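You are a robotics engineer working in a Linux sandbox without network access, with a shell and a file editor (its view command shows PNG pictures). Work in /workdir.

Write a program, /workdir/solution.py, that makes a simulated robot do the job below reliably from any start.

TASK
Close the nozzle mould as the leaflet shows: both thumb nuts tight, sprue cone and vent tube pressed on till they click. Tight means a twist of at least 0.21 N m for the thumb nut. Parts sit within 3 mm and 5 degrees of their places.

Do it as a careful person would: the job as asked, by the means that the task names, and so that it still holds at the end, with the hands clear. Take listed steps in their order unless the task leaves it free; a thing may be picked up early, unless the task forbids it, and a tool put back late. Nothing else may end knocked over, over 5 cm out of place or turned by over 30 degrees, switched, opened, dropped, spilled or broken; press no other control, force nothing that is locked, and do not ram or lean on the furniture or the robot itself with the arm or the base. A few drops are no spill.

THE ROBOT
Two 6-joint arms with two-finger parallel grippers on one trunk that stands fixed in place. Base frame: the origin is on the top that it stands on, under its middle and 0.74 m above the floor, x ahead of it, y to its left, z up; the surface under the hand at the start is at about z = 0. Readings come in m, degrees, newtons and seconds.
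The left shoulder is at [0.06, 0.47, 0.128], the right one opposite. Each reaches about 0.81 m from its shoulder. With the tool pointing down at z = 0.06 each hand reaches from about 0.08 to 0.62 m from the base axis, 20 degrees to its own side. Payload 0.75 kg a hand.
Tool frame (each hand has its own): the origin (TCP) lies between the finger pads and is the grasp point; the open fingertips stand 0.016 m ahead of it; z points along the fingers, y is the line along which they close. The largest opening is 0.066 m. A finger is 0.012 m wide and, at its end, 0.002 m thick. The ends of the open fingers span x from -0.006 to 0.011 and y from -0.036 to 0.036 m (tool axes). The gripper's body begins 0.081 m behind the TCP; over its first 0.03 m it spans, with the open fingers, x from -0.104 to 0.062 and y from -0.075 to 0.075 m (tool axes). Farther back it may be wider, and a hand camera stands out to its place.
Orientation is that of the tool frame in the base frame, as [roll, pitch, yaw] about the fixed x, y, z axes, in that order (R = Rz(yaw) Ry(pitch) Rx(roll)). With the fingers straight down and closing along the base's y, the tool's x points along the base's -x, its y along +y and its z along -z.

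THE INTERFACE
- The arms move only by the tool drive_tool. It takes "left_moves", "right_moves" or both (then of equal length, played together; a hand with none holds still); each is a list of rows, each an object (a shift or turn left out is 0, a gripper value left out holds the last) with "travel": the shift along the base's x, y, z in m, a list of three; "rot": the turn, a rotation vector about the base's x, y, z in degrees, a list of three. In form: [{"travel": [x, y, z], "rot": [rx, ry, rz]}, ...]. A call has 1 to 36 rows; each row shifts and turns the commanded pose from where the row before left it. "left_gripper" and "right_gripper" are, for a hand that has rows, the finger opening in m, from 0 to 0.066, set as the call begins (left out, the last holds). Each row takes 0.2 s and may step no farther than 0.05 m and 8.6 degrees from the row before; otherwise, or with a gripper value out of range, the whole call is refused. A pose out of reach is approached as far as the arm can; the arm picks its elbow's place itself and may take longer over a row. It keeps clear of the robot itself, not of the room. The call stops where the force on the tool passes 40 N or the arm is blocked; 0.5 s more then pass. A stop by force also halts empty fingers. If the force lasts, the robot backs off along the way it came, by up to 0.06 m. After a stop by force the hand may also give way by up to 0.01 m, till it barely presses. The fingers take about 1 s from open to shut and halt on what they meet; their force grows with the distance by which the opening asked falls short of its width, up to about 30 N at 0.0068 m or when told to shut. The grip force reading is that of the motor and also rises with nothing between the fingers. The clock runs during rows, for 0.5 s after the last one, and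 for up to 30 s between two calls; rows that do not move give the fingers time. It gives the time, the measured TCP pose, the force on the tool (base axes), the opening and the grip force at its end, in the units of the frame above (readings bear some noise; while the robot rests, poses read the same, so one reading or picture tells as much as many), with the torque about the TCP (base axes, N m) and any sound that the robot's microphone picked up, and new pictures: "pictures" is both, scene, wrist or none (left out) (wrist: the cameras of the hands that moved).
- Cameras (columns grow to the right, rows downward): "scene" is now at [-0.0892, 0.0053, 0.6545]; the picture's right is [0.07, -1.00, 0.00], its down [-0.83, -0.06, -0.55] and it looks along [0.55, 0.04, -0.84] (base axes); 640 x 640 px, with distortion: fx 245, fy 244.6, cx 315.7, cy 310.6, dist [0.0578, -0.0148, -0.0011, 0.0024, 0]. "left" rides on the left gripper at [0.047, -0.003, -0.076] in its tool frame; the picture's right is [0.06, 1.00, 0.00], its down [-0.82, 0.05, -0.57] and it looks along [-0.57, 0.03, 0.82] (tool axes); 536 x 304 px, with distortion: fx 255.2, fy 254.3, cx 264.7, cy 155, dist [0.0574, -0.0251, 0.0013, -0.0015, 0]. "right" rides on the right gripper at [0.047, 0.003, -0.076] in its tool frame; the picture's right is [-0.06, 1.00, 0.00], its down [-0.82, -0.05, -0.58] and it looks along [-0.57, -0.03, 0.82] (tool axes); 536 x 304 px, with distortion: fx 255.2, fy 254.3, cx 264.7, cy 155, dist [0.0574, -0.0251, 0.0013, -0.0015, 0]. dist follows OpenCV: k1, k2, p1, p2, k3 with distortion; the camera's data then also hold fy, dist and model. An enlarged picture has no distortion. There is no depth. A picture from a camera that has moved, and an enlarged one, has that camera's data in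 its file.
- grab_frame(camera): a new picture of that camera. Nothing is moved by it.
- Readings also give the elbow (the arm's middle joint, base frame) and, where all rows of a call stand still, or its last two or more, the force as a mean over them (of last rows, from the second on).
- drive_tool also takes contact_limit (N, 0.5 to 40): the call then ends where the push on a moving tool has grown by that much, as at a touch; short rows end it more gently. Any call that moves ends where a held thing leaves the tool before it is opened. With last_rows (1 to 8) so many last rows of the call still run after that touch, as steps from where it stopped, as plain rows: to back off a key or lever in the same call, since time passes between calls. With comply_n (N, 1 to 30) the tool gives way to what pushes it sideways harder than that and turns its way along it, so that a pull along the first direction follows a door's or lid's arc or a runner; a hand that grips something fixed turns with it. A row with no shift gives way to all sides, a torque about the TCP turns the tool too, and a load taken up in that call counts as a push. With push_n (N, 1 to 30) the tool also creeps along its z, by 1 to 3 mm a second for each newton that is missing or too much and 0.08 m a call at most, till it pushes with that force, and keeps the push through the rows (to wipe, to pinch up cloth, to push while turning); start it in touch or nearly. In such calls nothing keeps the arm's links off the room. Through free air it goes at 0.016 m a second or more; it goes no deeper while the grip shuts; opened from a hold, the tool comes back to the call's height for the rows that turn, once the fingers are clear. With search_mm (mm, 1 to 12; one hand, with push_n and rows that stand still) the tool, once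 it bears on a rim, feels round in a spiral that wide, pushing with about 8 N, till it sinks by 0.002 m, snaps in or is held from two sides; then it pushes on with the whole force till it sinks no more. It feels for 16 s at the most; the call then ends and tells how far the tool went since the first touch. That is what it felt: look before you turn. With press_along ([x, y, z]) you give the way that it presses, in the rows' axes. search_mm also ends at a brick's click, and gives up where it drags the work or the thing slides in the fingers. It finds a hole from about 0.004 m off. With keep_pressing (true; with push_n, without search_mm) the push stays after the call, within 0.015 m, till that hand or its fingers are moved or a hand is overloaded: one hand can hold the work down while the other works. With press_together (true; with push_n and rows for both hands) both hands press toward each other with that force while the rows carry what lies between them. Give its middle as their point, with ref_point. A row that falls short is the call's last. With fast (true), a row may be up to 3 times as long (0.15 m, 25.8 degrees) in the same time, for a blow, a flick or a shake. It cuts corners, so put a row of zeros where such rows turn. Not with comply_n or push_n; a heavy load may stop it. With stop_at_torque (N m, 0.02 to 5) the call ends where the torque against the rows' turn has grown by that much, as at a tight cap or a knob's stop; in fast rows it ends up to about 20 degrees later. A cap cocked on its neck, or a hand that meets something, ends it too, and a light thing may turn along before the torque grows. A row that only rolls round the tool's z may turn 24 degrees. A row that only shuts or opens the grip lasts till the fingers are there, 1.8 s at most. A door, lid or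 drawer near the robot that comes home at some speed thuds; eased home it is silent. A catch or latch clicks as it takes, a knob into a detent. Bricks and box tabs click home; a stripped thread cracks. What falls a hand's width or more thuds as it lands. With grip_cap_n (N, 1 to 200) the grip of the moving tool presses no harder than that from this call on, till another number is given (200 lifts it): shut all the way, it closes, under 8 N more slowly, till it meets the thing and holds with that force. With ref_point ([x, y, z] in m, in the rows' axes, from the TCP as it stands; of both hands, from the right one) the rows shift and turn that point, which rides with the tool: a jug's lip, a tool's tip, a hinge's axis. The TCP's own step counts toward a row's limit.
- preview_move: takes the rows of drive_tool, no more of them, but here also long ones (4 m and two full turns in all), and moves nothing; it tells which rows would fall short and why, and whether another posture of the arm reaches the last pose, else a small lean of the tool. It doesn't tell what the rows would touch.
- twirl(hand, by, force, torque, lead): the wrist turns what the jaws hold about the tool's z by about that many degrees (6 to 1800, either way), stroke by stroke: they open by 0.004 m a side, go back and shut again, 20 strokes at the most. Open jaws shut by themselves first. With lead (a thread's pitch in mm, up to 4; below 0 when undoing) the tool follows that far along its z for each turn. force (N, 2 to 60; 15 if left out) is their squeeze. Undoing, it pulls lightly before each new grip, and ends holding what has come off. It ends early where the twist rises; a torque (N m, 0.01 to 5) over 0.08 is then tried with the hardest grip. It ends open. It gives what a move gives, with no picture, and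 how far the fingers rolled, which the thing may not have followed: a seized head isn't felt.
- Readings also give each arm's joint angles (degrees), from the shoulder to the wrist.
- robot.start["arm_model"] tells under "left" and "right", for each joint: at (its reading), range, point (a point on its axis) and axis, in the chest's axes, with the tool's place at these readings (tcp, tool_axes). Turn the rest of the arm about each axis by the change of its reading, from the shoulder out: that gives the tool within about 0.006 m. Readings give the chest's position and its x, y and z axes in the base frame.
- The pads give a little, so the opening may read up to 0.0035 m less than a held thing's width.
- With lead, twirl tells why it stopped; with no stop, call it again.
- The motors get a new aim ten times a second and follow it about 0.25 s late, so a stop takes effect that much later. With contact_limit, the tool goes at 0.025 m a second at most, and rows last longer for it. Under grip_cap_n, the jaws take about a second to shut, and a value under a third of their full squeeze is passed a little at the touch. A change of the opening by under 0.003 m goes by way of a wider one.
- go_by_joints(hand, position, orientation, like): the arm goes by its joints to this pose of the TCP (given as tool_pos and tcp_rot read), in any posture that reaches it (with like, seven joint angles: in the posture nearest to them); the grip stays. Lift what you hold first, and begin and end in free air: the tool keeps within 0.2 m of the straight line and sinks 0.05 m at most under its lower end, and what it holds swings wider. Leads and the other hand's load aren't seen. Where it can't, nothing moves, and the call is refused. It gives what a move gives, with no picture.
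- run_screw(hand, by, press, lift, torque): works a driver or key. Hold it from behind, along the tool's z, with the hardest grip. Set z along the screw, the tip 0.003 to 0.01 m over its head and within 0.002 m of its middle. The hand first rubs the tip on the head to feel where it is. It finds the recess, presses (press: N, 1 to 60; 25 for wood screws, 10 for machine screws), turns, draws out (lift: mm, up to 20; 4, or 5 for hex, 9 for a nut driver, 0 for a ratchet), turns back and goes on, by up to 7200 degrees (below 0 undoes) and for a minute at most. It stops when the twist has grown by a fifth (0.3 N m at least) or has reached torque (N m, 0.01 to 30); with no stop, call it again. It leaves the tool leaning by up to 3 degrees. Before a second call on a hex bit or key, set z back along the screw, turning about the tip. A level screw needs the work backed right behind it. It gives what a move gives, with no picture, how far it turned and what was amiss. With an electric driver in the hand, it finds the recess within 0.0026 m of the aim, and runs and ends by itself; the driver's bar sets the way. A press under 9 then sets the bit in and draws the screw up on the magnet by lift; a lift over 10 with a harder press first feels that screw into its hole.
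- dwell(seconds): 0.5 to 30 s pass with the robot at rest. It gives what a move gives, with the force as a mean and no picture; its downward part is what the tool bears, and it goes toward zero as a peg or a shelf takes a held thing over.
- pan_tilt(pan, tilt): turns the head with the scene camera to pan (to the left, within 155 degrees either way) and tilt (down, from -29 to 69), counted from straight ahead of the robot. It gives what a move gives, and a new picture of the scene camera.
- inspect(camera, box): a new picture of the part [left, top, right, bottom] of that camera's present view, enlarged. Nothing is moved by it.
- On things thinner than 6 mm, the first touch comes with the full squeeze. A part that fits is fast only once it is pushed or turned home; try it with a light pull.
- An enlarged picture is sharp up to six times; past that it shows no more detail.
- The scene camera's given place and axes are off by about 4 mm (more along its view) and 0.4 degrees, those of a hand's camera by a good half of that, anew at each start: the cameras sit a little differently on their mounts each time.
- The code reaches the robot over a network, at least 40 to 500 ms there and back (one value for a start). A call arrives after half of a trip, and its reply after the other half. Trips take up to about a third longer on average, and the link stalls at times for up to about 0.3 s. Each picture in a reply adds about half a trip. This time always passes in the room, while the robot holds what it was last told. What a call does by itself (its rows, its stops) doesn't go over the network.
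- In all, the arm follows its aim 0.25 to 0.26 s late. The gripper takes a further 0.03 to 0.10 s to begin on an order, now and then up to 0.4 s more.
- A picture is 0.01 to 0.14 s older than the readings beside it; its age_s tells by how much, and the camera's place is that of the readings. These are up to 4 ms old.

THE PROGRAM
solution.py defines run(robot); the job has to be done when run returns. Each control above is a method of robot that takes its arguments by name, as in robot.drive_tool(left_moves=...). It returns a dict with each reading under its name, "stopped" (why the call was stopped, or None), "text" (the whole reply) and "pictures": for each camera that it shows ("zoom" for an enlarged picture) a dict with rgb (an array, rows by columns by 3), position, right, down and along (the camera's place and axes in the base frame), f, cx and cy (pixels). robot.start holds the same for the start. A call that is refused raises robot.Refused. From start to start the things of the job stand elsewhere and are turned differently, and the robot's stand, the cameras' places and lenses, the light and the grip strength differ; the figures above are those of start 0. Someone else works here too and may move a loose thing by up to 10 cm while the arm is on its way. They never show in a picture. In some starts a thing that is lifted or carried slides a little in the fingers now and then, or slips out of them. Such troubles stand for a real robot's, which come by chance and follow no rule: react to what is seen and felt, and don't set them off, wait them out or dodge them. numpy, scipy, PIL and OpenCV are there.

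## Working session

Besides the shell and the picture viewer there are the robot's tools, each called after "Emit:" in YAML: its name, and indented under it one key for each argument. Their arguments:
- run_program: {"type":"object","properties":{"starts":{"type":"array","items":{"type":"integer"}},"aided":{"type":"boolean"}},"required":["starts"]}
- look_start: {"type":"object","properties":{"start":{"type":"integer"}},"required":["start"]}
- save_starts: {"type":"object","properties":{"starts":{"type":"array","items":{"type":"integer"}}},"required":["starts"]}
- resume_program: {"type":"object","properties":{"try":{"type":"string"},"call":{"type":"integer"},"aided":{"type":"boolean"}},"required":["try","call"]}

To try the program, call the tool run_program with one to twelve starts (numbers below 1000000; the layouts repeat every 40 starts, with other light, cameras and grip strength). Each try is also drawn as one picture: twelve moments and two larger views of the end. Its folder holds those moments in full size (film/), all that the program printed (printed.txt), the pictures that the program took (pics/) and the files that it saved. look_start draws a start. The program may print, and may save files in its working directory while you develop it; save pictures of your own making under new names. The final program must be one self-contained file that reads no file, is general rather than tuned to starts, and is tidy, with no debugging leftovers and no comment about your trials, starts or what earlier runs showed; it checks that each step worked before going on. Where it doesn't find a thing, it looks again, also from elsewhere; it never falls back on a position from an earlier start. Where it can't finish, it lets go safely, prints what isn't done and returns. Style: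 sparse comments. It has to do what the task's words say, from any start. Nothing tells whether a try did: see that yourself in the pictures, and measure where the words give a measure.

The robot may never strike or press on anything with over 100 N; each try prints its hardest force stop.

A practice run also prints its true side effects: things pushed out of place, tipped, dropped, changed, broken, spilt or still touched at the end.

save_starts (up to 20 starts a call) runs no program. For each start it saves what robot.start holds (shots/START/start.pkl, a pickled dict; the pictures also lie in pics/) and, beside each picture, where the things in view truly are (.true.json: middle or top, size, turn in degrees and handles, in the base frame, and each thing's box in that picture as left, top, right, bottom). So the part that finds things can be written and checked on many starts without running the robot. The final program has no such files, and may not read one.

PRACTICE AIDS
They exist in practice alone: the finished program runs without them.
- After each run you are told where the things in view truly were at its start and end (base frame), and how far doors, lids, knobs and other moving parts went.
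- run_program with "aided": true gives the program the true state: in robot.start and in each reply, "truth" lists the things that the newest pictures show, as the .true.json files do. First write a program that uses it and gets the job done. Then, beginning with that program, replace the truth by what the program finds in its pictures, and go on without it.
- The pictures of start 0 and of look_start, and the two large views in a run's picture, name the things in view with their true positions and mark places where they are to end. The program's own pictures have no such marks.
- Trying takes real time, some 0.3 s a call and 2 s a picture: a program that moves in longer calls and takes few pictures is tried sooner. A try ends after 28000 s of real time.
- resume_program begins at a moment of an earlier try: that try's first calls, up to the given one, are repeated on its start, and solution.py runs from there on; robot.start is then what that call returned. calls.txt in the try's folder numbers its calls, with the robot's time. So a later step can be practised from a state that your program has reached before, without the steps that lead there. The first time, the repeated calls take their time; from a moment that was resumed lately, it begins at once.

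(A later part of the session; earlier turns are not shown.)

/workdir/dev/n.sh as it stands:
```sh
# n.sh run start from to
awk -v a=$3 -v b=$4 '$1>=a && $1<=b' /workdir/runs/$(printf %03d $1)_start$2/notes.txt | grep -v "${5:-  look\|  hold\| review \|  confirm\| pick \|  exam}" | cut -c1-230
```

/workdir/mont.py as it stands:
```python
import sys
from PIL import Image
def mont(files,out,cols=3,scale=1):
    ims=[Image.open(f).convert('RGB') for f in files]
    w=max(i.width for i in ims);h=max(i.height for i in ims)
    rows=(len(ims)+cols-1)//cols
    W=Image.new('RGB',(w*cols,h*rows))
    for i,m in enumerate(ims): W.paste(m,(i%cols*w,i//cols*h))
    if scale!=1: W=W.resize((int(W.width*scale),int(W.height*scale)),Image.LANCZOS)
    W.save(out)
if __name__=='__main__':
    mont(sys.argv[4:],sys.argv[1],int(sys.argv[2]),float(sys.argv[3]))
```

Emit:
run_program:
  starts: [80,81,82,83,84,85,86,87,88,89,90,91]
  aided: true

```text
start 80: the program ran to its end; ended at 855 s after 326 calls; force stops 0; side effects: none; picture: runs/027_start80/film.png
truly, at the start (base frame, m): oval core middle [0.192, -0.002, 0.025], turned -107.0 degrees; mould half middle [0.077, 0.191, 0.028], turned 13.0 degrees; flange clip middle [0.404, -0.179, 0.022], turned 16.0 degrees; mould half middle [0.465, 0.093, 0.028], turned -176.0 degrees; flange clip middle [0.439, -0.011, 0.022], turned -169.0 degrees; mould lid middle [0.332, 0.339, 0.01], turned 96.0 degrees; thumb nut middle [0.224, 0.171, 0.008], turned -70.0 degrees; thumb nut middle [0.374, -0.289, 0.008], turned 147.0 degrees; sprue cone middle [0.277, -0.304, 0.019], turned -99.0 degrees; vent tube middle [0.156, -0.208, 0.02], turned -135.0 degrees; mould base plate middle [0.33, 0.05, 0.048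], turned -90.0 degrees; leaflet middle [0.647, 0.087, 0.133], turned -91.0 degrees
truly, at the end (base frame, m): oval core middle [0.33, 0.05, 0.039], turned -90.0 degrees; mould half middle [0.304, 0.05, 0.042], turned 90.0 degrees; flange clip middle [0.33, -0.01, 0.036], turned -90.0 degrees; mould half middle [0.358, 0.05, 0.042], turned -90.0 degrees; flange clip middle [0.33, 0.11, 0.036], turned 90.0 degrees; mould lid middle [0.201, 0.055, 0.01], turned -85.0 degrees; thumb nut middle [0.31, 0.257, 0.008], turned -70.0 degrees; thumb nut middle [0.374, -0.289, 0.008], turned 147.0 degrees; sprue cone middle [0.277, -0.304, 0.019], turned -99.0 degrees; vent tube middle [0.156, -0.208, 0.02], turned -135.0 degrees; casting resin can middle [0.69, 0.6, 0.061], turned -70.0 degrees
Stopped: lid failed. Not done: lid, right nut, left nut, sprue cone, vent tube, tightening.

start 81: the program ran to its end; ended at 1623 s after 579 calls; force stops 0; side effects: none; picture: runs/027_start81/film.png
truly, at the start (base frame, m): oval core middle [0.484, -0.3, 0.025], turned 126.0 degrees; mould half middle [0.33, 0.323, 0.028], turned 47.0 degrees; flange clip middle [0.449, 0.138, 0.022], turned -74.0 degrees; mould half middle [0.174, 0.038, 0.028], turned -145.0 degrees; flange clip middle [0.387, -0.314, 0.022], turned 84.0 degrees; mould lid middle [0.468, 0.304, 0.01], turned 103.0 degrees; thumb nut middle [0.072, -0.094, 0.008], turned 104.0 degrees; thumb nut middle [0.325, -0.142, 0.008], turned -18.0 degrees; sprue cone middle [0.43, -0.075, 0.019], turned 40.0 degrees; vent tube middle [0.494, -0.155, 0.02], turned 128.0 degrees; mould base plate middle [0.33, 0.05, 0.048], turned -90.0 degrees; leaflet middle [0.649, 0.03, 0.133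], turned -94.0 degrees
truly, at the end (base frame, m): mould half middle [0.303, 0.05, 0.042], turned 90.0 degrees; flange clip middle [0.331, 0.11, 0.036], turned 90.0 degrees; mould half middle [0.357, 0.05, 0.042], turned -90.0 degrees; flange clip middle [0.33, -0.01, 0.036], turned -90.0 degrees; mould lid middle [0.33, 0.05, 0.08], turned -90.0 degrees; thumb nut middle [0.33, 0.128, 0.088], turned 136.0 degrees; thumb nut middle [0.33, -0.029, 0.088], turned -119.0 degrees; sprue cone middle [0.33, 0.07, 0.099], turned 9.0 degrees; vent tube middle [0.33, 0.024, 0.1], turned -60.0 degrees; casting resin can middle [0.69, 0.6, 0.061], turned -70.0 degrees

start 82: the program ran to its end; ended at 1375 s after 550 calls; force stops 0; side effects: none; picture: runs/027_start82/film.png
truly, at the start (base frame, m): oval core middle [0.213, -0.064, 0.025], turned -170.0 degrees; mould half middle [0.085, 0.287, 0.028], turned 30.0 degrees; flange clip middle [0.207, 0.326, 0.022], turned 151.0 degrees; mould half middle [0.263, 0.43, 0.028], turned 79.0 degrees; flange clip middle [0.343, -0.152, 0.022], turned 26.0 degrees; mould lid middle [0.394, 0.315, 0.01], turned -91.0 degrees; thumb nut middle [0.218, -0.005, 0.008], turned -46.0 degrees; thumb nut middle [0.114, 0.052, 0.008], turned -22.0 degrees; sprue cone middle [0.087, -0.083, 0.019], turned 158.0 degrees; vent tube middle [0.412, -0.066, 0.02], turned 152.0 degrees; leaflet middle [0.558, 0.096, 0.133], turned -90.0 degrees; mould base plate middle [0.23, 0.15, 0.048], turned -90.0 degrees
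truly, at the end (base frame, m): mould half middle [0.256, 0.15, 0.042], turned -90.0 degrees; flange clip middle [0.23, 0.21, 0.036], turned 89.0 degrees; mould half middle [0.202, 0.15, 0.042], turned 90.0 degrees; flange clip middle [0.23, 0.09, 0.036], turned -90.0 degrees; mould lid middle [0.231, 0.149, 0.08], turned -90.0 degrees; thumb nut middle [0.23, 0.071, 0.088], turned -94.0 degrees; thumb nut middle [0.23, 0.228, 0.088], turned -32.0 degrees; sprue cone middle [0.231, 0.169, 0.099], turned -111.0 degrees; vent tube middle [0.23, 0.123, 0.1], turned -73.0 degrees; casting resin can middle [0.59, 0.7, 0.061], turned -70.0 degrees; spoke cross middle [0.29, -0.895, 0.006], turned -45.0 degrees

start 83: the program ran to its end; ended at 1708 s after 607 calls; force stops 0; side effects: none; picture: runs/027_start83/film.png
truly, at the start (base frame, m): oval core middle [0.469, -0.256, 0.025], turned 147.0 degrees; mould half middle [0.475, 0.082, 0.028], turned -123.0 degrees; flange clip middle [0.222, 0.238, 0.022], turned 129.0 degrees; mould half middle [0.299, 0.271, 0.028], turned 76.0 degrees; flange clip middle [0.168, 0.148, 0.022], turned -20.0 degrees; mould lid middle [0.489, 0.288, 0.01], turned -101.0 degrees; thumb nut middle [0.453, -0.127, 0.008], turned -78.0 degrees; thumb nut middle [0.441, -0.03, 0.008], turned 163.0 degrees; sprue cone middle [0.17, -0.152, 0.019], turned 176.0 degrees; vent tube middle [0.431, -0.173, 0.02], turned 140.0 degrees; mould base plate middle [0.33, 0.05, 0.048], turned -90.0 degrees; leaflet middle [0.655, 0.114, 0.133], turned -89.0 degrees
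truly, at the end (base frame, m): mould half middle [0.358, 0.05, 0.042], turned -90.0 degrees; flange clip middle [0.332, 0.11, 0.036], turned 90.0 degrees; mould half middle [0.304, 0.05, 0.042], turned 90.0 degrees; flange clip middle [0.331, -0.009, 0.036], turned -90.0 degrees; mould lid middle [0.331, 0.049, 0.08], turned -90.0 degrees; thumb nut middle [0.33, -0.029, 0.088], turned -156.0 degrees; thumb nut middle [0.33, 0.128, 0.088], turned -80.0 degrees; sprue cone middle [0.331, 0.069, 0.099], turned -157.0 degrees; vent tube middle [0.331, 0.023, 0.1], turned -12.0 degrees; casting resin can middle [0.69, 0.6, 0.061], turned -70.0 degrees

start 84: the program crashed; ended at 1702 s after 396 calls; force stops 0; side effects: none; picture: runs/027_start84/film.png
truly, at the start (base frame, m): oval core middle [0.196, 0.18, 0.025], turned -16.0 degrees; mould half middle [0.256, 0.399, 0.028], turned 25.0 degrees; flange clip middle [0.333, -0.038, 0.022], turned 118.0 degrees; mould half middle [0.13, 0.067, 0.028], turned 145.0 degrees; flange clip middle [0.18, -0.023, 0.022], turned 97.0 degrees; mould lid middle [0.413, 0.408, 0.01], turned 117.0 degrees; thumb nut middle [0.317, -0.149, 0.008], turned 40.0 degrees; thumb nut middle [0.376, -0.159, 0.008], turned 66.0 degrees; sprue cone middle [0.496, 0.192, 0.019], turned -7.0 degrees; vent tube middle [0.252, -0.197, 0.02], turned -180.0 degrees; mould base plate middle [0.33, 0.15, 0.048], turned -90.0 degrees; leaflet middle [0.66, 0.189, 0.133], turned -92.0 degrees
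truly, at the end (base frame, m): oval core middle [0.33, 0.15, 0.039], turned -90.0 degrees; mould half middle [0.303, 0.15, 0.042], turned 90.0 degrees; flange clip middle [0.33, 0.09, 0.036], turned -90.0 degrees; mould half middle [0.357, 0.149, 0.042], turned -90.0 degrees; flange clip middle [0.331, 0.211, 0.036], turned 90.0 degrees; mould lid middle [0.39, 0.256, 0.049], turned -121.0 degrees; thumb nut middle [0.317, -0.149, 0.008], turned 40.0 degrees; thumb nut middle [0.376, -0.159, 0.008], turned 66.0 degrees; sprue cone middle [0.496, 0.192, 0.019], turned -7.0 degrees; vent tube middle [0.252, -0.197, 0.02], turned -180.0 degrees; mould base plate middle [0.33, 0.15, 0.048], turned -90.0 degrees; leaflet middle [0.66, 0.189, 0.133], turned -92.0 degrees; spoke cross middle [0.39, -0.895, 0.006], turned -45.0 degrees
Traceback (most recent call last):
  File "solution.py", line 1975, in run
    _run(_rec)
    ~~~~^^^^^^
  File "solution.py", line 1906, in run
    job.do()
    ~~~~~~^^
  File "solution.py", line 1676, in do
    self.fill(seat)
    ~~~~~~~~~^^^^^^
  File "solution.py", line 1727, in fill
    self.retry(seat.name, step, 8)
    ~~~~~~~~~~^^^^^^^^^^^^^^^^^^^^
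  File "solution.py", line 1688, in retry
    return step(attempt)
  File "solution.py", line 1717, in step
    if not seat.holds(part):
           ~~~~~~~~~~^^^^^^
  File "solution.py", line 1646, in holds
    miss = min((self.miss(T) for T in part.T @ part.twins), key=lambda m: norm(m[3:]))
                                      ~~~~~~~^~~~~~~~~~~~
ValueError: matmul: Input operand 0 does not have enough dimensions (has 0, gufunc core with signature (n?,k),(k,m?)->(n?,m?) requires 1)

start 85: the program ran to its end; ended at 963 s after 333 calls; force stops 0; side effects: none; picture: runs/027_start85/film.png
truly, at the start (base frame, m): oval core middle [0.436, 0.267, 0.025], turned -86.0 degrees; mould half middle [0.214, 0.43, 0.028], turned 102.0 degrees; flange clip middle [0.496, 0.142, 0.022], turned 79.0 degrees; mould half middle [0.132, 0.168, 0.028], turned 42.0 degrees; flange clip middle [0.189, -0.169, 0.022], turned 18.0 degrees; mould lid middle [0.462, 0.471, 0.01], turned -115.0 degrees; thumb nut middle [0.179, -0.227, 0.008], turned -151.0 degrees; thumb nut middle [0.227, -0.006, 0.008], turned -122.0 degrees; sprue cone middle [0.289, -0.159, 0.019], turned -38.0 degrees; vent tube middle [0.436, -0.042, 0.02], turned 41.0 degrees; mould base plate middle [0.33, 0.15, 0.048], turned -90.0 degrees; leaflet middle [0.667, 0.241, 0.133], turned -90.0 degrees
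truly, at the end (base frame, m): oval core middle [0.331, 0.149, 0.039], turned -90.0 degrees; mould half middle [0.303, 0.15, 0.042], turned 90.0 degrees; flange clip middle [0.496, 0.142, 0.022], turned 79.0 degrees; mould half middle [0.357, 0.149, 0.042], turned -90.0 degrees; flange clip middle [-0.024, -0.066, 0.012], turned 88.0 degrees; mould lid middle [0.462, 0.471, 0.01], turned -115.0 degrees; thumb nut middle [0.179, -0.227, 0.008], turned -151.0 degrees; thumb nut middle [0.227, -0.006, 0.008], turned -122.0 degrees; sprue cone middle [0.289, -0.159, 0.019], turned -38.0 degrees; vent tube middle [0.436, -0.042, 0.02], turned 41.0 degrees; spoke cross middle [0.39, -0.895, 0.006], turned -45.0 degrees; casting resin can middle [0.69, 0.7, 0.061], turned -70.0 degrees
Stopped: right clip failed. Not done: right clip, left clip, lid, right nut, left nut, sprue cone, vent tube, tightening.

start 86: the program ran to its end; ended at 1145 s after 403 calls; force stops 1, the hardest at 60 N; side effects: none; picture: runs/027_start86/film.png
truly, at the start (base frame, m): oval core middle [0.308, -0.121, 0.025], turned 10.0 degrees; mould half middle [0.131, 0.241, 0.028], turned 17.0 degrees; flange clip middle [0.436, 0.143, 0.022], turned -14.0 degrees; mould half middle [0.419, 0.033, 0.028], turned 142.0 degrees; flange clip middle [0.259, -0.19, 0.022], turned 42.0 degrees; mould lid middle [0.339, 0.355, 0.01], turned -135.0 degrees; thumb nut middle [0.4, -0.075, 0.008], turned 95.0 degrees; thumb nut middle [0.288, -0.039, 0.008], turned -91.0 degrees; sprue cone middle [0.159, -0.034, 0.019], turned -131.0 degrees; vent tube middle [0.365, -0.308, 0.02], turned -50.0 degrees; mould base plate middle [0.28, 0.1, 0.048], turned -90.0 degrees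; leaflet middle [0.602, 0.128, 0.133], turned -91.0 degrees
truly, at the end (base frame, m): oval core middle [0.281, 0.099, 0.039], turned -90.0 degrees; mould half middle [0.253, 0.1, 0.042], turned 90.0 degrees; flange clip middle [0.281, 0.16, 0.036], turned 90.0 degrees; mould half middle [0.306, 0.1, 0.042], turned -90.0 degrees; flange clip middle [0.279, 0.039, 0.036], turned -90.0 degrees; mould lid middle [0.343, 0.352, 0.01], turned -89.0 degrees; thumb nut middle [0.4, -0.075, 0.008], turned 95.0 degrees; thumb nut middle [0.128, 0.043, 0.008], turned -90.0 degrees; sprue cone middle [0.159, -0.034, 0.019], turned -131.0 degrees; vent tube middle [0.365, -0.308, 0.02], turned -50.0 degrees; casting resin can middle [0.64, 0.65, 0.061], turned -70.0 degrees; spoke cross middle [0.34, -0.945, 0.006], turned -45.0 degrees
Stopped: lid failed. Not done: lid, right nut, left nut, sprue cone, vent tube, tightening.

start 87: the program ran to its end; ended at 1259 s after 511 calls; force stops 0; side effects: none; picture: runs/027_start87/film.png
truly, at the start (base frame, m): oval core middle [0.182, -0.09, 0.025], turned -166.0 degrees; mould half middle [0.183, 0.261, 0.028], turned -173.0 degrees; flange clip middle [0.234, 0.012, 0.022], turned 177.0 degrees; mould half middle [0.334, 0.417, 0.028], turned 47.0 degrees; flange clip middle [0.185, 0.095, 0.022], turned -107.0 degrees; mould lid middle [0.48, 0.337, 0.01], turned -90.0 degrees; thumb nut middle [0.518, 0.156, 0.008], turned -48.0 degrees; thumb nut middle [0.278, -0.081, 0.008], turned -172.0 degrees; sprue cone middle [0.227, -0.17, 0.019], turned -41.0 degrees; vent tube middle [0.504, -0.055, 0.02], turned 23.0 degrees; mould base plate middle [0.33, 0.1, 0.048], turned -90.0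 degrees; leaflet middle [0.657, 0.023, 0.133], turned -91.0 degrees
truly, at the end (base frame, m): mould half middle [0.356, 0.099, 0.042], turned -90.0 degrees; flange clip middle [0.329, 0.04, 0.036], turned -90.0 degrees; mould half middle [0.302, 0.1, 0.042], turned 90.0 degrees; flange clip middle [0.33, 0.161, 0.036], turned 90.0 degrees; mould lid middle [0.331, 0.1, 0.08], turned -90.0 degrees; thumb nut middle [0.33, 0.178, 0.088], turned 105.0 degrees; thumb nut middle [0.33, 0.021, 0.088], turned -120.0 degrees; sprue cone middle [0.331, 0.12, 0.099], turned 30.0 degrees; vent tube middle [0.331, 0.074, 0.1], turned 47.0 degrees; spoke cross middle [0.39, -0.945, 0.006], turned -45.0 degrees; casting resin can middle [0.69, 0.65, 0.061], turned -70.0 degrees

start 88: the program ran to its end; ended at 1615 s after 531 calls; force stops 0; side effects: none; picture: runs/027_start88/film.png
truly, at the start (base frame, m): oval core middle [0.457, -0.051, 0.025], turned 59.0 degrees; mould half middle [0.205, 0.285, 0.028], turned -81.0 degrees; flange clip middle [0.496, -0.26, 0.022], turned -73.0 degrees; mould half middle [0.342, 0.305, 0.028], turned -111.0 degrees; flange clip middle [0.083, -0.115, 0.022], turned -64.0 degrees; mould lid middle [0.435, 0.331, 0.01], turned -91.0 degrees; thumb nut middle [0.495, 0.031, 0.008], turned 24.0 degrees; thumb nut middle [0.387, -0.187, 0.008], turned -46.0 degrees; sprue cone middle [0.307, -0.149, 0.019], turned 144.0 degrees; vent tube middle [0.25, -0.096, 0.02], turned 107.0 degrees; mould base plate middle [0.33, 0.05, 0.048], turned -90.0 degrees; leaflet middle [0.652, -0.022, 0.133], turned -93.0 degrees
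truly, at the end (base frame, m): mould half middle [0.357, 0.05, 0.042], turned -89.0 degrees; flange clip middle [0.332, -0.009, 0.036], turned -89.0 degrees; mould half middle [0.303, 0.05, 0.042], turned 91.0 degrees; flange clip middle [0.33, 0.111, 0.036], turned 90.0 degrees; mould lid middle [0.329, 0.05, 0.08], turned -90.0 degrees; thumb nut middle [0.33, 0.128, 0.088], turned 30.0 degrees; thumb nut middle [0.33, -0.029, 0.088], turned -121.0 degrees; sprue cone middle [0.329, 0.07, 0.099], turned -148.0 degrees; vent tube middle [0.329, 0.024, 0.1], turned -171.0 degrees; casting resin can middle [0.69, 0.6, 0.061], turned -70.0 degrees

start 89: the program ran to its end; ended at 1808 s after 564 calls; force stops 0; side effects: none; picture: runs/027_start89/film.png
truly, at the start (base frame, m): oval core middle [0.438, 0.14, 0.025], turned 93.0 degrees; mould half middle [0.283, 0.433, 0.028], turned -88.0 degrees; flange clip middle [0.426, -0.303, 0.022], turned 25.0 degrees; mould half middle [0.151, 0.156, 0.028], turned -110.0 degrees; flange clip middle [0.4, -0.115, 0.022], turned 60.0 degrees; mould lid middle [0.444, 0.402, 0.01], turned -66.0 degrees; thumb nut middle [0.482, -0.007, 0.008], turned -133.0 degrees; thumb nut middle [0.269, -0.159, 0.008], turned 32.0 degrees; sprue cone middle [0.31, -0.09, 0.019], turned 130.0 degrees; vent tube middle [0.481, 0.177, 0.02], turned -62.0 degrees; mould base plate middle [0.33, 0.15, 0.048], turned -90.0 degrees; leaflet middle [0.651, 0.138, 0.133], turned -90.0 degrees
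truly, at the end (base frame, m): mould half middle [0.303, 0.15, 0.042], turned 90.0 degrees; flange clip middle [0.33, 0.089, 0.036], turned -90.0 degrees; mould half middle [0.357, 0.149, 0.042], turned -90.0 degrees; flange clip middle [0.331, 0.21, 0.036], turned 90.0 degrees; mould lid middle [0.33, 0.149, 0.08], turned -90.0 degrees; thumb nut middle [0.33, 0.228, 0.088], turned -6.0 degrees; thumb nut middle [0.33, 0.071, 0.088], turned 45.0 degrees; sprue cone middle [0.33, 0.169, 0.099], turned -161.0 degrees; vent tube middle [0.33, 0.123, 0.1], turned 44.0 degrees; spoke cross middle [0.39, -0.895, 0.006], turned -45.0 degrees; casting resin can middle [0.69, 0.7, 0.061], turned -70.0 degrees

start 90: the program ran to its end; ended at 1648 s after 581 calls; force stops 0; side effects: none; picture: runs/027_start90/film.png
truly, at the start (base frame, m): oval core middle [0.452, 0.074, 0.025], turned 147.0 degrees; mould half middle [0.195, 0.077, 0.028], turned -128.0 degrees; flange clip middle [0.182, 0.205, 0.022], turned -101.0 degrees; mould half middle [0.232, 0.348, 0.028], turned -91.0 degrees; flange clip middle [0.338, -0.153, 0.022], turned 36.0 degrees; mould lid middle [0.447, 0.411, 0.01], turned 116.0 degrees; thumb nut middle [0.284, -0.123, 0.008], turned 148.0 degrees; thumb nut middle [0.342, -0.217, 0.008], turned 77.0 degrees; sprue cone middle [0.25, -0.054, 0.019], turned -63.0 degrees; vent tube middle [0.441, 0.009, 0.02], turned -122.0 degrees; mould base plate middle [0.33, 0.15, 0.048], turned -90.0 degrees; leaflet middle [0.645, 0.146, 0.133], turned -90.0 degrees
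truly, at the end (base frame, m): mould half middle [0.357, 0.15, 0.042], turned -90.0 degrees; flange clip middle [0.33, 0.21, 0.036], turned 90.0 degrees; mould half middle [0.303, 0.15, 0.042], turned 90.0 degrees; flange clip middle [0.33, 0.089, 0.036], turned -89.0 degrees; mould lid middle [0.33, 0.149, 0.08], turned -90.0 degrees; thumb nut middle [0.33, 0.228, 0.088], turned -153.0 degrees; thumb nut middle [0.33, 0.071, 0.088], turned -4.0 degrees; sprue cone middle [0.33, 0.169, 0.099], turned 40.0 degrees; vent tube middle [0.33, 0.123, 0.1], turned -46.0 degrees; spoke cross middle [0.39, -0.895, 0.006], turned -45.0 degrees; casting resin can middle [0.69, 0.7, 0.061], turned -70.0 degrees

start 91: the program ran to its end; ended at 1376 s after 513 calls; force stops 0; side effects: none; picture: runs/027_start91/film.png
truly, at the start (base frame, m): oval core middle [0.178, -0.222, 0.025], turned 22.0 degrees; mould half middle [0.313, 0.389, 0.028], turned -88.0 degrees; flange clip middle [0.2, -0.001, 0.022], turned 168.0 degrees; mould half middle [0.163, 0.259, 0.028], turned -53.0 degrees; flange clip middle [0.45, 0.07, 0.022], turned -180.0 degrees; mould lid middle [0.396, 0.376, 0.01], turned -95.0 degrees; thumb nut middle [0.269, -0.172, 0.008], turned 106.0 degrees; thumb nut middle [0.467, -0.155, 0.008], turned -164.0 degrees; sprue cone middle [0.378, -0.085, 0.019], turned 16.0 degrees; vent tube middle [0.322, -0.234, 0.02], turned 16.0 degrees; mould base plate middle [0.33, 0.15, 0.048], turned -90.0 degrees; leaflet middle [0.648, 0.239, 0.133], turned -91.0 degrees
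truly, at the end (base frame, m): mould half middle [0.302, 0.15, 0.042], turned 90.0 degrees; flange clip middle [0.33, 0.09, 0.036], turned -90.0 degrees; mould half middle [0.356, 0.15, 0.042], turned -90.0 degrees; flange clip middle [0.33, 0.21, 0.036], turned 88.0 degrees; mould lid middle [0.329, 0.15, 0.08], turned -90.0 degrees; thumb nut middle [0.33, 0.071, 0.088], turned 165.0 degrees; thumb nut middle [0.33, 0.228, 0.088], turned -118.0 degrees; sprue cone middle [0.329, 0.17, 0.099], turned 89.0 degrees; vent tube middle [0.33, 0.124, 0.1], turned 125.0 degrees; spoke cross middle [0.39, -0.895, 0.006], turned -45.0 degrees
```

```bash
cd /workdir && for s in 80 84 85 86; do echo "=== $s"; grep -E "DROP|TROUBLE|CONFIRM|relay|gripped" runs/027_start$s/notes.txt | awk '/DROP/{f=1} f' | cut -c1-200 | uniq -f1 | head -34; done
```

```text
=== 80
152 DROP lid [323.0 48.9 129.3] 33.0
154 TROUBLE lid dropped on purpose
174 CONFIRM lid [[0.92 179.3] [0.92 179.4] [0.92 179.4] [0.79 0.67]] [198.8 52.6 9.9] off rest 0.66 -0.23 [TRUE [2.2 2.4 0.14] 180]
179 relay left nut [0.31 0.25] leans 0.00 0.00 tilts 0.00 0.00 29.5
186 gripped 28.9 29.5 33.0
193 TROUBLE lid there is no way to take the lid
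210 CONFIRM lid [[0.92 179.3] [0.92 179.3] [0.92 179.3] [0.77 0.63]] [198.9 52.4 9.5] off rest 0.69 -0.58 [TRUE [2.1 2.6 0.45] 180]
215 TROUBLE lid there is no way to take the lid
231 CONFIRM lid [[0.91 179.3] [0.91 179.3] [0.91 179.3] [0.78 0.66]] [198.9 52.3 9.6] off rest 0.68 -0.49 [TRUE [2.1 2.7 0.38] 180]
236 TROUBLE lid there is no way to take the lid
252 CONFIRM lid [[0.92 179.3] [0.92 179.3] [0.91 179.3] [0.77 0.69]] [199.0 52.3 9.6] off rest 0.67 -0.56 [TRUE [2.0 2.7 0.45] 180]
257 TROUBLE lid there is no way to take the lid
273 CONFIRM lid [[0.91 179.3] [0.91 179.3] [0.91 179.3] [0.78 0.67]] [198.9 52.3 9.6] off rest 0.66 -0.49 [TRUE [2.1 2.7 0.40] 180]
278 TROUBLE lid there is no way to take the lid
294 CONFIRM lid [[0.91 179.3] [0.91 179.3] [0.91 179.3] [0.78 0.65]] [198.8 52.3 9.7] off rest 0.65 -0.44 [TRUE [2.2 2.7 0.34] 180]
299 TROUBLE lid there is no way to take the lid
315 CONFIRM lid [[0.92 179.3] [0.91 179.3] [0.91 179.3] [0.78 0.73]] [198.9 52.4 9.8] off rest 0.67 -0.34 [TRUE [2.1 2.6 0.23] 180]
320 TROUBLE lid there is no way to take the lid
=== 84
50 DROP half [248.9 63.5 172.9] 18.8
52 TROUBLE far half dropped on purpose
70 CONFIRM half [[0.86 89.9] [0.86 89.9] [0.73 90.7] [0.73 90.7]] [262.5 48.5 39.6] off rest 11.6 0.52 [TRUE [5.5 5.5 -0.64] 90]
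79 relay right half [0.16 0.13] leans 54.7 36.0 tilts 89.9 0.00 13.4
92 gripped 13.5 13.4 31.0
125 gripped 13.5 13.4 30.7
136 relay right clip [0.21 0.06] leans 0.00 0.00 tilts 0.00 0.00 31.3
143 gripped 30.3 31.3 31.4
157 gripped 30.3 31.3 30.7
169 relay right clip [0.17 0.03] leans 0.00 0.00 tilts 0.00 0.00 31.3
176 gripped 30.3 31.3 30.9
191 gripped 30.3 31.3 30.8
209 gripped 49.5 49.9 30.8
213 DROP lid [383.7 242.4 156.3] 16.2
215 TROUBLE lid dropped on purpose
236 CONFIRM lid [[0.60 161.4] [0.58 163.0] [0.57 161.5] [0.56 162.5]] [385.9 235.9 27.7] off rest 18.6 -2.6 [TRUE [4.1 20.1 21.3] 25]
242 CONFIRM lid [[0.67 144.4] [0.62 149.1] [0.60 20.5] [0.59 176.8]] [294.0 141.0 35.9] off rest 35.6 13.4 [TRUE [96.0 115.0 13.1] 25]
250 CONFIRM lid [[0.49 164.0] [0.47 162.2] [0.47 9.3] [0.47 13.8]] [360.0 207.1 65.0] off rest 16.0 39.8 [TRUE [30.0 48.9 -16.0] 25]
258 CONFIRM lid [[0.46 170.5] [0.40 101.6] [0.35 79.9] [0.33 171.8]] [744.5 688.4 7.6] off rest 9.5 -3.3 [TRUE [-354.5 -432.4 41.4] 25]
266 CONFIRM lid [[0.45 115.5] [0.45 64.0] [0.45 92.5] [0.44 169.4]] [326.7 192.1 95.8] off rest 64.5 8.1 [TRUE [63.3 63.9 -46.8] 25]
272 CONFIRM lid [[0.59 157.8] [0.58 20.1] [0.58 20.4] [0.58 21.6]] [369.4 217.7 50.4] off rest 22.2 14.5 [TRUE [20.6 38.3 -1.4] 25]
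276 CONFIRM lid [[0.72 160.5] [0.71 20.0] [0.54 103.9] [0.51 115.7]] [390.0 239.9 22.7] off rest 19.5 -9.1 [TRUE [0.02 16.1 26.3] 25]
285 CONFIRM lid [[0.39 88.0] [0.39 77.0] [0.39 89.8] [0.36 94.7]] [327.8 45.9 91.6] off rest 88.0 -4.0 [TRUE [62.2 210.1 -42.6] 25]
289 CONFIRM lid [[0.34 100.8] [0.28 71.0] [0.26 69.4] [0.26 67.6]] [355.2 -153.4 92.7] off rest 79.2 -3.7 [TRUE [34.8 409.4 -43.7] 25]
311 CONFIRM lid [[0.62 143.6] [0.60 145.5] [0.57 139.9] [0.52 39.6]] [294.1 139.8 37.8] off rest 36.4 14.2 [TRUE [95.9 116.2 11.2] 25]
316 CONFIRM lid [[0.44 127.2] [0.42 51.9] [0.41 127.9] [0.39 117.6]] [326.4 181.7 84.2] off rest 52.8 42.7 [TRUE [63.6 74.3 -35.2] 25]
317 TROUBLE lid there is no way to take the lid
336 CONFIRM lid [[0.61 162.4] [0.61 162.9] [0.59 162.9] [0.47 9.9]] [385.7 230.7 25.6] off rest 17.6 -3.1 [TRUE [4.3 25.3 23.4] 25]
341 CONFIRM lid [[0.37 166.2] [0.36 168.1] [0.34 4.0] [0.33 163.0]] [743.5 689.6 6.1] off rest 13.8 -5.9 [TRUE [-353.5 -433.6 42.9] 25]
346 CONFIRM lid [[0.66 144.0] [0.65 159.6] [0.62 145.9] [0.57 176.6]] [293.8 139.8 36.2] off rest 36.0 13.4 [TRUE [96.2 116.2 12.8] 25]
354 CONFIRM lid [[0.55 161.0] [0.52 165.3] [0.50 15.2] [0.50 15.0]] [363.3 213.7 63.8] off rest 19.0 33.0 [TRUE [26.7 42.3 -14.8] 25]
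362 CONFIRM lid [[0.47 170.0] [0.47 169.7] [0.46 2.7] [0.37 91.9]] [750.8 686.9 8.1] off rest 10.3 -3.3 [TRUE [-360.8 -430.9 40.9] 25]
370 CONFIRM lid [[0.46 164.7] [0.45 62.0] [0.45 109.6] [0.44 85.9]] [373.7 194.2 79.7] off rest 15.3 54.2 [TRUE [16.3 61.8 -30.7] 25]
376 CONFIRM lid [[0.74 159.0] [0.74 159.2] [0.60 14.9] [0.55 120.3]] [385.6 240.9 32.8] off rest 21.0 -1.6 [TRUE [4.4 15.1 16.2] 25]
=== 85
141 DROP clip [109.4 -57.9 134.8] 84.3
143 TROUBLE right clip dropped on purpose
160 CONFIRM clip [[0.82 92.5] [0.68 97.3] [0.68 95.5] [0.67 87.0]] [-29.2 -68.9 10.6] off rest 2.5 -1.9 [TRUE [5.2 2.9 1.4] 90]
167 TROUBLE right clip there is no way to take the clip
184 CONFIRM clip [[0.84 92.0] [0.82 91.4] [0.67 96.1] [0.63 83.6]] [-29.2 -69.0 10.9] off rest 2.0 -1.4 [TRUE [5.2 3.0 1.1] 90]
191 TROUBLE right clip there is no way to take the clip
208 CONFIRM clip [[0.83 92.4] [0.70 96.1] [0.66 83.6] [0.62 96.3]] [-29.3 -69.3 10.8] off rest 2.4 -1.6 [TRUE [5.3 3.3 1.2] 90]
215 TROUBLE right clip there is no way to take the clip
249 CONFIRM clip [[0.85 91.2] [0.85 89.0] [0.85 89.0] [0.84 90.9]] [-29.7 -68.9 11.4] off rest 1.3 -0.66 [TRUE [5.7 2.9 0.59] 90]
256 TROUBLE right clip there is no way to take the clip
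273 CONFIRM clip [[0.83 92.3] [0.69 96.2] [0.68 96.2] [0.67 84.0]] [-29.3 -68.8 10.7] off rest 2.3 -1.8 [TRUE [5.3 2.8 1.3] 90]
280 TROUBLE right clip there is no way to take the clip
297 CONFIRM clip [[0.71 85.2] [0.70 83.9] [0.70 95.9] [0.63 95.6]] [-29.8 -69.3 15.0] off rest 29.5 -4.4 [TRUE [5.8 3.3 -3.0] 90]
319 CONFIRM clip [[0.83 88.8] [0.82 91.2] [0.82 94.0] [0.80 89.4]] [-29.9 -68.8 11.5] off rest 1.3 -0.61 [TRUE [5.9 2.8 0.55] 90]
326 TROUBLE right clip there is no way to take the clip
=== 86
161 DROP lid [280.7 105.2 153.8] 13.7
163 TROUBLE lid dropped on purpose
183 CONFIRM lid [[0.64 2.8] [0.59 164.8] [0.59 165.0] [0.54 15.6]] [286.6 100.6 77.8] off rest 2.8 65.6 [TRUE [-7.6 6.4 28.2] 0]
188 CONFIRM lid [[0.92 179.8] [0.92 179.8] [0.81 177.8] [0.66 5.1]] [278.4 109.1 91.0] off rest 0.21 80.9 [TRUE [0.59 -2.1 15.0] 0]
193 relay right nut [0.13 0.04] leans 12.0 12.0 tilts 0.00 0.00 29.5
200 gripped 29.1 29.5 30.4
207 TROUBLE lid there is no way to take the lid
225 CONFIRM lid [[0.88 179.8] [0.86 179.7] [0.61 3.7] [0.60 165.3]] [278.3 109.5 90.7] off rest 0.25 80.6 [TRUE [0.72 -2.5 15.3] 0]
230 TROUBLE lid there is no way to take the lid
247 CONFIRM lid [[0.94 179.8] [0.93 179.8] [0.61 15.9] [0.60 6.6]] [278.4 109.2 90.8] off rest 0.17 80.7 [TRUE [0.59 -2.2 15.2] 0]
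252 TROUBLE lid there is no way to take the lid
269 CONFIRM lid [[0.93 179.8] [0.65 2.6] [0.61 14.3] [0.60 4.4]] [278.4 109.4 90.6] off rest 0.23 80.5 [TRUE [0.59 -2.4 15.4] 0]
274 TROUBLE lid there is no way to take the lid
291 CONFIRM lid [[0.89 179.3] [0.67 153.4] [0.66 2.4] [0.62 165.8]] [278.2 109.0 94.5] off rest 0.66 84.2 [TRUE [0.76 -2.0 11.5] 0]
296 TROUBLE lid there is no way to take the lid
313 CONFIRM lid [[0.94 179.8] [0.91 179.9] [0.62 14.5] [0.62 10.5]] [278.4 109.5 90.7] off rest 0.20 80.6 [TRUE [0.62 -2.5 15.3] 0]
318 TROUBLE lid there is no way to take the lid
335 CONFIRM lid [[0.77 0.97] [0.66 2.1] [0.60 164.9] [0.59 165.0]] [284.2 116.6 84.3] off rest 0.97 72.6 [TRUE [-5.2 -9.6 21.7] 0]
347 gripped 48.6 49.9 30.5
392 TROUBLE lid the lid does not go on
```

```bash
cd /workdir && ls runs/027_start86/dbg | grep -E "confirm|guess" | head -8 | xargs; ls runs/027_start84/dbg | grep -E "confirm|guess" | sed -n 4,12p | xargs;  ls runs/027_start80/dbg | grep -E "confirm|guess" | sed -n 4,8p | xargs; python3 mont.py /tmp/m.png 3 0.7 runs/027_start80/dbg/174_confirm0.jpg runs/027_start86/dbg/188_confirm0.jpg runs/027_start86/dbg/188_confirm1.jpg runs/027_start84/dbg/236_confirm0.jpg runs/027_start84/dbg/236_confirm1.jpg runs/027_start84/dbg/236_confirm2.jpg
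```

```text
178_guess.jpg 183_confirm0.jpg 183_confirm1.jpg 183_confirm2.jpg 184_guess.jpg 188_confirm0.jpg 188_confirm1.jpg 188_confirm2.jpg
070_confirm2.jpg 229_guess.jpg 230_guess.jpg 231_guess.jpg 236_confirm0.jpg 236_confirm1.jpg 236_confirm2.jpg 237_guess.jpg 238_guess.jpg
174_confirm2.jpg 205_guess.jpg 210_confirm0.jpg 210_confirm1.jpg 210_confirm2.jpg
```

View /tmp/m.png

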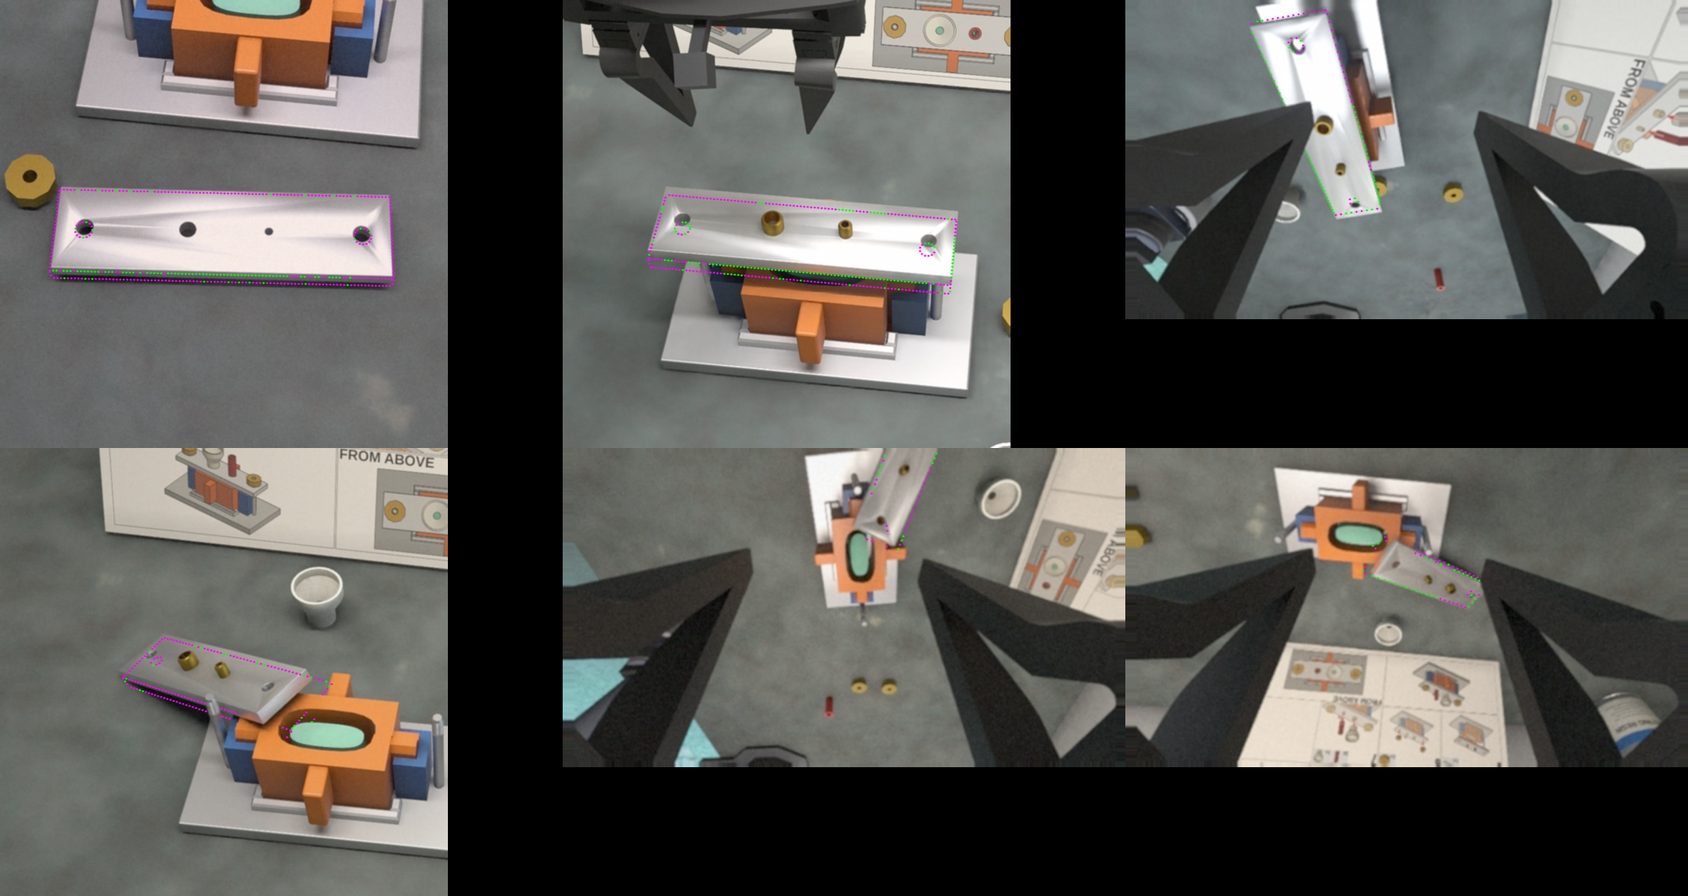

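```bash
cd /workdir && cat dev/replay.py dev/lookall.py; cat dev/t_fallen.py; sed -n 1,200p runs/027_start86/printed.txt | cut -c1-150; sh dev/n.sh 27 86 335 395 | head -40
```

```text
"""replay.py run start call... : replays the logged replies with the run's own code, dumps states/run_start_call.pkl (state just before the next call)"""
import sys,os,types,pickle,glob
def replay(run,start,calls,patch=None,src=None):
    d=f'/workdir/runs/{run:03d}_start{start}'
    m=types.ModuleType('solmod'); sys.modules['solmod']=m
    f=src or (d+'/solution.py' if os.path.exists(d+'/solution.py') else d+'/sol.py')
    exec(compile(open(f).read(),f,'exec'),m.__dict__)
    if patch: patch(m)
    log=m.load_log(d+'/log.pkl')
    class Done(BaseException): pass
    class R:
        start=log[0][4]; n=0
        class Refused(Exception): pass
        def __getattr__(self,name):
            def call(**kw):
                if R.n in calls:
                    for o in (job,*job.arms): o.robot=None
                    os.makedirs('/workdir/states',exist_ok=True)
                    pickle.dump(job,open(f'/workdir/states/{run}_{start}_{R.n}.pkl','wb'))
                    for o in (job,*job.arms): o.robot=self
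                if R.n>=max(calls) or R.n+1>=len(log): raise Done
                R.n+=1; assert log[R.n][1]==name,(R.n,name,log[R.n][1])
                return log[R.n][4]
            return call
    m.R=R
    job=m.Job(R())
    try: job.do()
    except Done: pass
    return m,job,log
if __name__=='__main__':
    replay(int(sys.argv[1]),int(sys.argv[2]),list(map(int,sys.argv[3:])))
"""lookall.py run start: dumps (job, arm, part) at the entry of every look()"""
import sys,pickle,os
sys.path.insert(0,'/workdir/dev')
from replay import replay
run,start=int(sys.argv[1]),int(sys.argv[2])
os.makedirs('/workdir/states/looks',exist_ok=True)
def patch(m):
    old=m.Bench.look
    def look(self,arm,part=None):
        if arm.picture is not None:
            r=self.robot; keep=self.scene,[a.reply for a in self.arms]
            for o in (self,*self.arms): o.robot=None
            self.scene=None
            for a in self.arms: a.reply=None
            pickle.dump((self,arm,part),open(f'/workdir/states/looks/{run}_{start}_{m.R.n:03d}.pkl','wb'))
            for o in (self,*self.arms): o.robot=r
            self.scene=keep[0]
            for a,k in zip(self.arms,keep[1]): a.reply=k
        return old(self,arm,part)
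    m.Bench.look=look
replay(run,start,[9999],patch)
exec(open('/workdir/dev/t_plan.py').read())
rng=np.random.default_rng(int(sys.argv[1]))
res={}
t00=time.time()
while time.time()-t00<200:
    s=rng.integers(40); J=make(s); k=rng.integers(10)
    if any(p.T is None for p in J.things): continue
    for seat in J.seats[:k+1]:
        p=min((p for p in J.things if p.kind==seat.kind and not p.seat),key=lambda p:p.T[1,3])
        if seat is not J.seats[k]: p.T=seat.T; p.seat=seat
    i=rng.integers(len(p.rests)); c=p.middle
    for _ in range(100):
        p.T=upright(*(c[:2]+rng.normal(size=2)*0.05),0,rng.uniform(0,6.28))@p.rests[i][1]
        if clearance([p],J.standing(p)+MAST+[a.foot for a in J.arms])>0.001: break
    t1=time.time(); out=''; c=p.middle
    try:
        tk=J.takers(seat)
        for _ in range(9):
            if any(list(J.choices(a,p,g,p.T,0.003)) for a,g in tk): break
            m,arm,T,gr,V=J.plan_relay(p,*tk[0]) or J.plan_clearing(p) or J.plan_relay(p,*tk[0],tight=True) or exec("raise Trouble()"); m.T=V
            out+=('' if m is p else m.kind)+f'{arm.side[0]}{180-tilt_of(T@gr.T)/DEG:.0f}/{180-tilt_of(V@gr.T)/DEG:.0f}w{gr.width/MM:.0f}>'
        else: out+='!!LOOP'
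    except Trouble as e: out+='!!'
    res.setdefault((p.kind,int(i)),[]).append(out+(f'@{s},{k},{c[:2].round(2)}' if '!!' in out else '')+(f'({time.time()-t1:.0f}s)' if time.time()-t1>5 else ''))
for k in sorted(res): print(k,len(res[k]),res[k][0],'|',' '.join(x for x in res[k] if '!!' in x or 's)' in x))
Stopped: lid failed. Not done: lid, right nut, left nut, sprue cone, vent tube, tightening.
335 CONFIRM lid [[0.77 0.97] [0.66 2.1] [0.60 164.9] [0.59 165.0]] [284.2 116.6 84.3] off rest 0.97 72.6 [TRUE [-5.2 -9.6 21.7] 0]
347 gripped 48.6 49.9 30.5
352   head [132 0.65] [173 0.89] [0.17 0.10 -0.04 -0.15 0.04 0.17]
352 gauge [-0.89 -0.68 40.2 0.00 -0.26 0.15] aim [0.05 -0.01 39.2] F [0.57 -0.18 0.87] []
354   head [127 0.66] [165 0.88] [0.19 0.04 0.00 -0.03 0.05 0.09]
354 gauge [-0.84 -0.30 30.8 0.01 -0.14 0.25] aim [-0.06 -0.01 30.2] F [0.31 -0.72 0.56] []
356   head [126 0.65] [157 0.85] [0.32 -0.02 0.09 0.02 0.07 0.06]
356 gauge [1.2 1.2 25.2 0.09 -0.04 -0.13] aim [-0.17 -0.01 18.3] F [0.12 0.86 12.3] []
358   head [130 0.65] [170 0.89] [0.06 0.24 0.02 -0.07 -0.03 0.01]
358 gauge [-1.5 -1.3 34.3 -0.53 0.31 -0.17] aim [0.06 0.01 39.2] F [0.46 -1.1 -7.4] []
360   head [135 0.69] [165 0.87] [0.03 -0.25 -0.18 0.03 0.01 0.07]
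360 gauge [0.95 0.42 33.0 0.19 -0.34 0.40] aim [-0.00 -0.01 30.2] F [0.97 -1.0 0.41] []
362   head [118 0.62] [158 0.86] [0.25 -0.08 0.04 -0.00 0.06 0.07]
362 gauge [2.0 1.5 25.2 0.45 0.05 -0.20] aim [-0.27 -0.01 18.3] F [-3.2 4.8 7.9] []
364   head [130 0.65] [167 0.87] [0.06 0.04 -0.01 -0.02 -0.02 0.05]
364 gauge [0.24 -0.25 35.0 -0.27 0.46 -0.18] aim [0.05 0.02 39.2] F [0.15 -1.4 -7.0] []
366   head [130 0.67] [161 0.85] [-0.02 -0.22 -0.22 0.03 0.01 0.05]
366 gauge [0.46 0.24 30.9 0.01 0.03 0.05] aim [-0.00 -0.01 30.2] F [3.0 -4.9 -1.5] []
368   head [121 0.63] [150 0.82] [0.28 -0.21 -0.05 0.04 0.11 0.07]
368 gauge [1.7 1.8 25.2 0.43 0.25 -0.10] aim [-0.30 -0.01 18.3] F [0.54 -0.17 11.6] []
370   head [124 0.63] [177 0.92] [0.05 -0.09 -0.11 0.04 -0.01 0.01]
370 gauge [-0.65 0.56 36.2 -0.26 0.15 -0.07] aim [0.05 0.01 39.2] F [0.51 -1.8 -6.8] []
372   head [123 0.64] [166 0.87] [0.02 -0.21 -0.15 0.07 -0.01 0.05]
372 gauge [-0.34 1.2 32.1 0.13 -0.26 -0.01] aim [-0.03 -0.01 30.2] F [1.3 -1.7 -1.1] []
374   head [116 0.64] [152 0.84] [0.14 0.02 -0.05 0.02 0.07 0.04]
374 gauge [1.3 1.3 25.3 0.44 0.34 -0.13] aim [-0.39 -0.01 18.4] F [1.0 -0.63 10.4] []
376   head [126 0.66] [160 0.84] [0.08 -0.08 -0.08 0.01 0.02 0.06]
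376 gauge [0.34 -0.97 36.3 -0.30 -0.26 -0.09] aim [0.06 0.01 39.2] F [0.60 -1.1 -6.9] []
378   head [119 0.63] [168 0.89] [0.04 -0.06 -0.17 0.02 0.05 0.00]
378 gauge [0.02 1.1 33.9 0.32 -0.46 0.42] aim [-0.55 -0.01 30.2] F [0.60 -0.37 0.41] []
380   head [114 0.63] [153 0.83] [0.13 0.25 0.00 -0.01 0.08 0.00]
380 gauge [1.9 1.8 25.3 0.46 0.41 -0.06] aim [0.09 -0.01 18.4] F [1.4 -0.80 9.0] []
382   head [119 0.64] [160 0.84] [-0.02 0.18 -0.12 -0.06 0.00 0.03]
382 gauge [0.80 -0.81 36.3 -0.17 0.08 -0.01] aim [0.11 0.01 39.1] F [0.46 -1.1 -6.8] []
384   head [118 0.64] [156 0.84] [-0.08 0.14 -0.05 0.01 -0.06 -0.02]
384 gauge [0.85 -0.37 32.9 0.10 -0.31 -0.30] aim [-0.21 -0.01 30.2] F [0.86 -1.9 -0.82] []
386   head [117 0.65] [157 0.85] [0.01 0.14 -0.06 -0.02 0.03 0.00]
386 gauge [1.8 2.9 25.5 0.59 0.33 0.01] aim [-0.26 -0.02 18.4] F [1.3 -0.93 9.1] []
388   head [121 0.65] [165 0.86] [-0.12 0.14 -0.13 -0.02 -0.07 -0.03]
388 gauge [-0.69 -0.43 37.8 -0.31 0.23 -0.11] aim [-0.40 0.02 39.1] F [0.28 -1.6 -7.2] []
```

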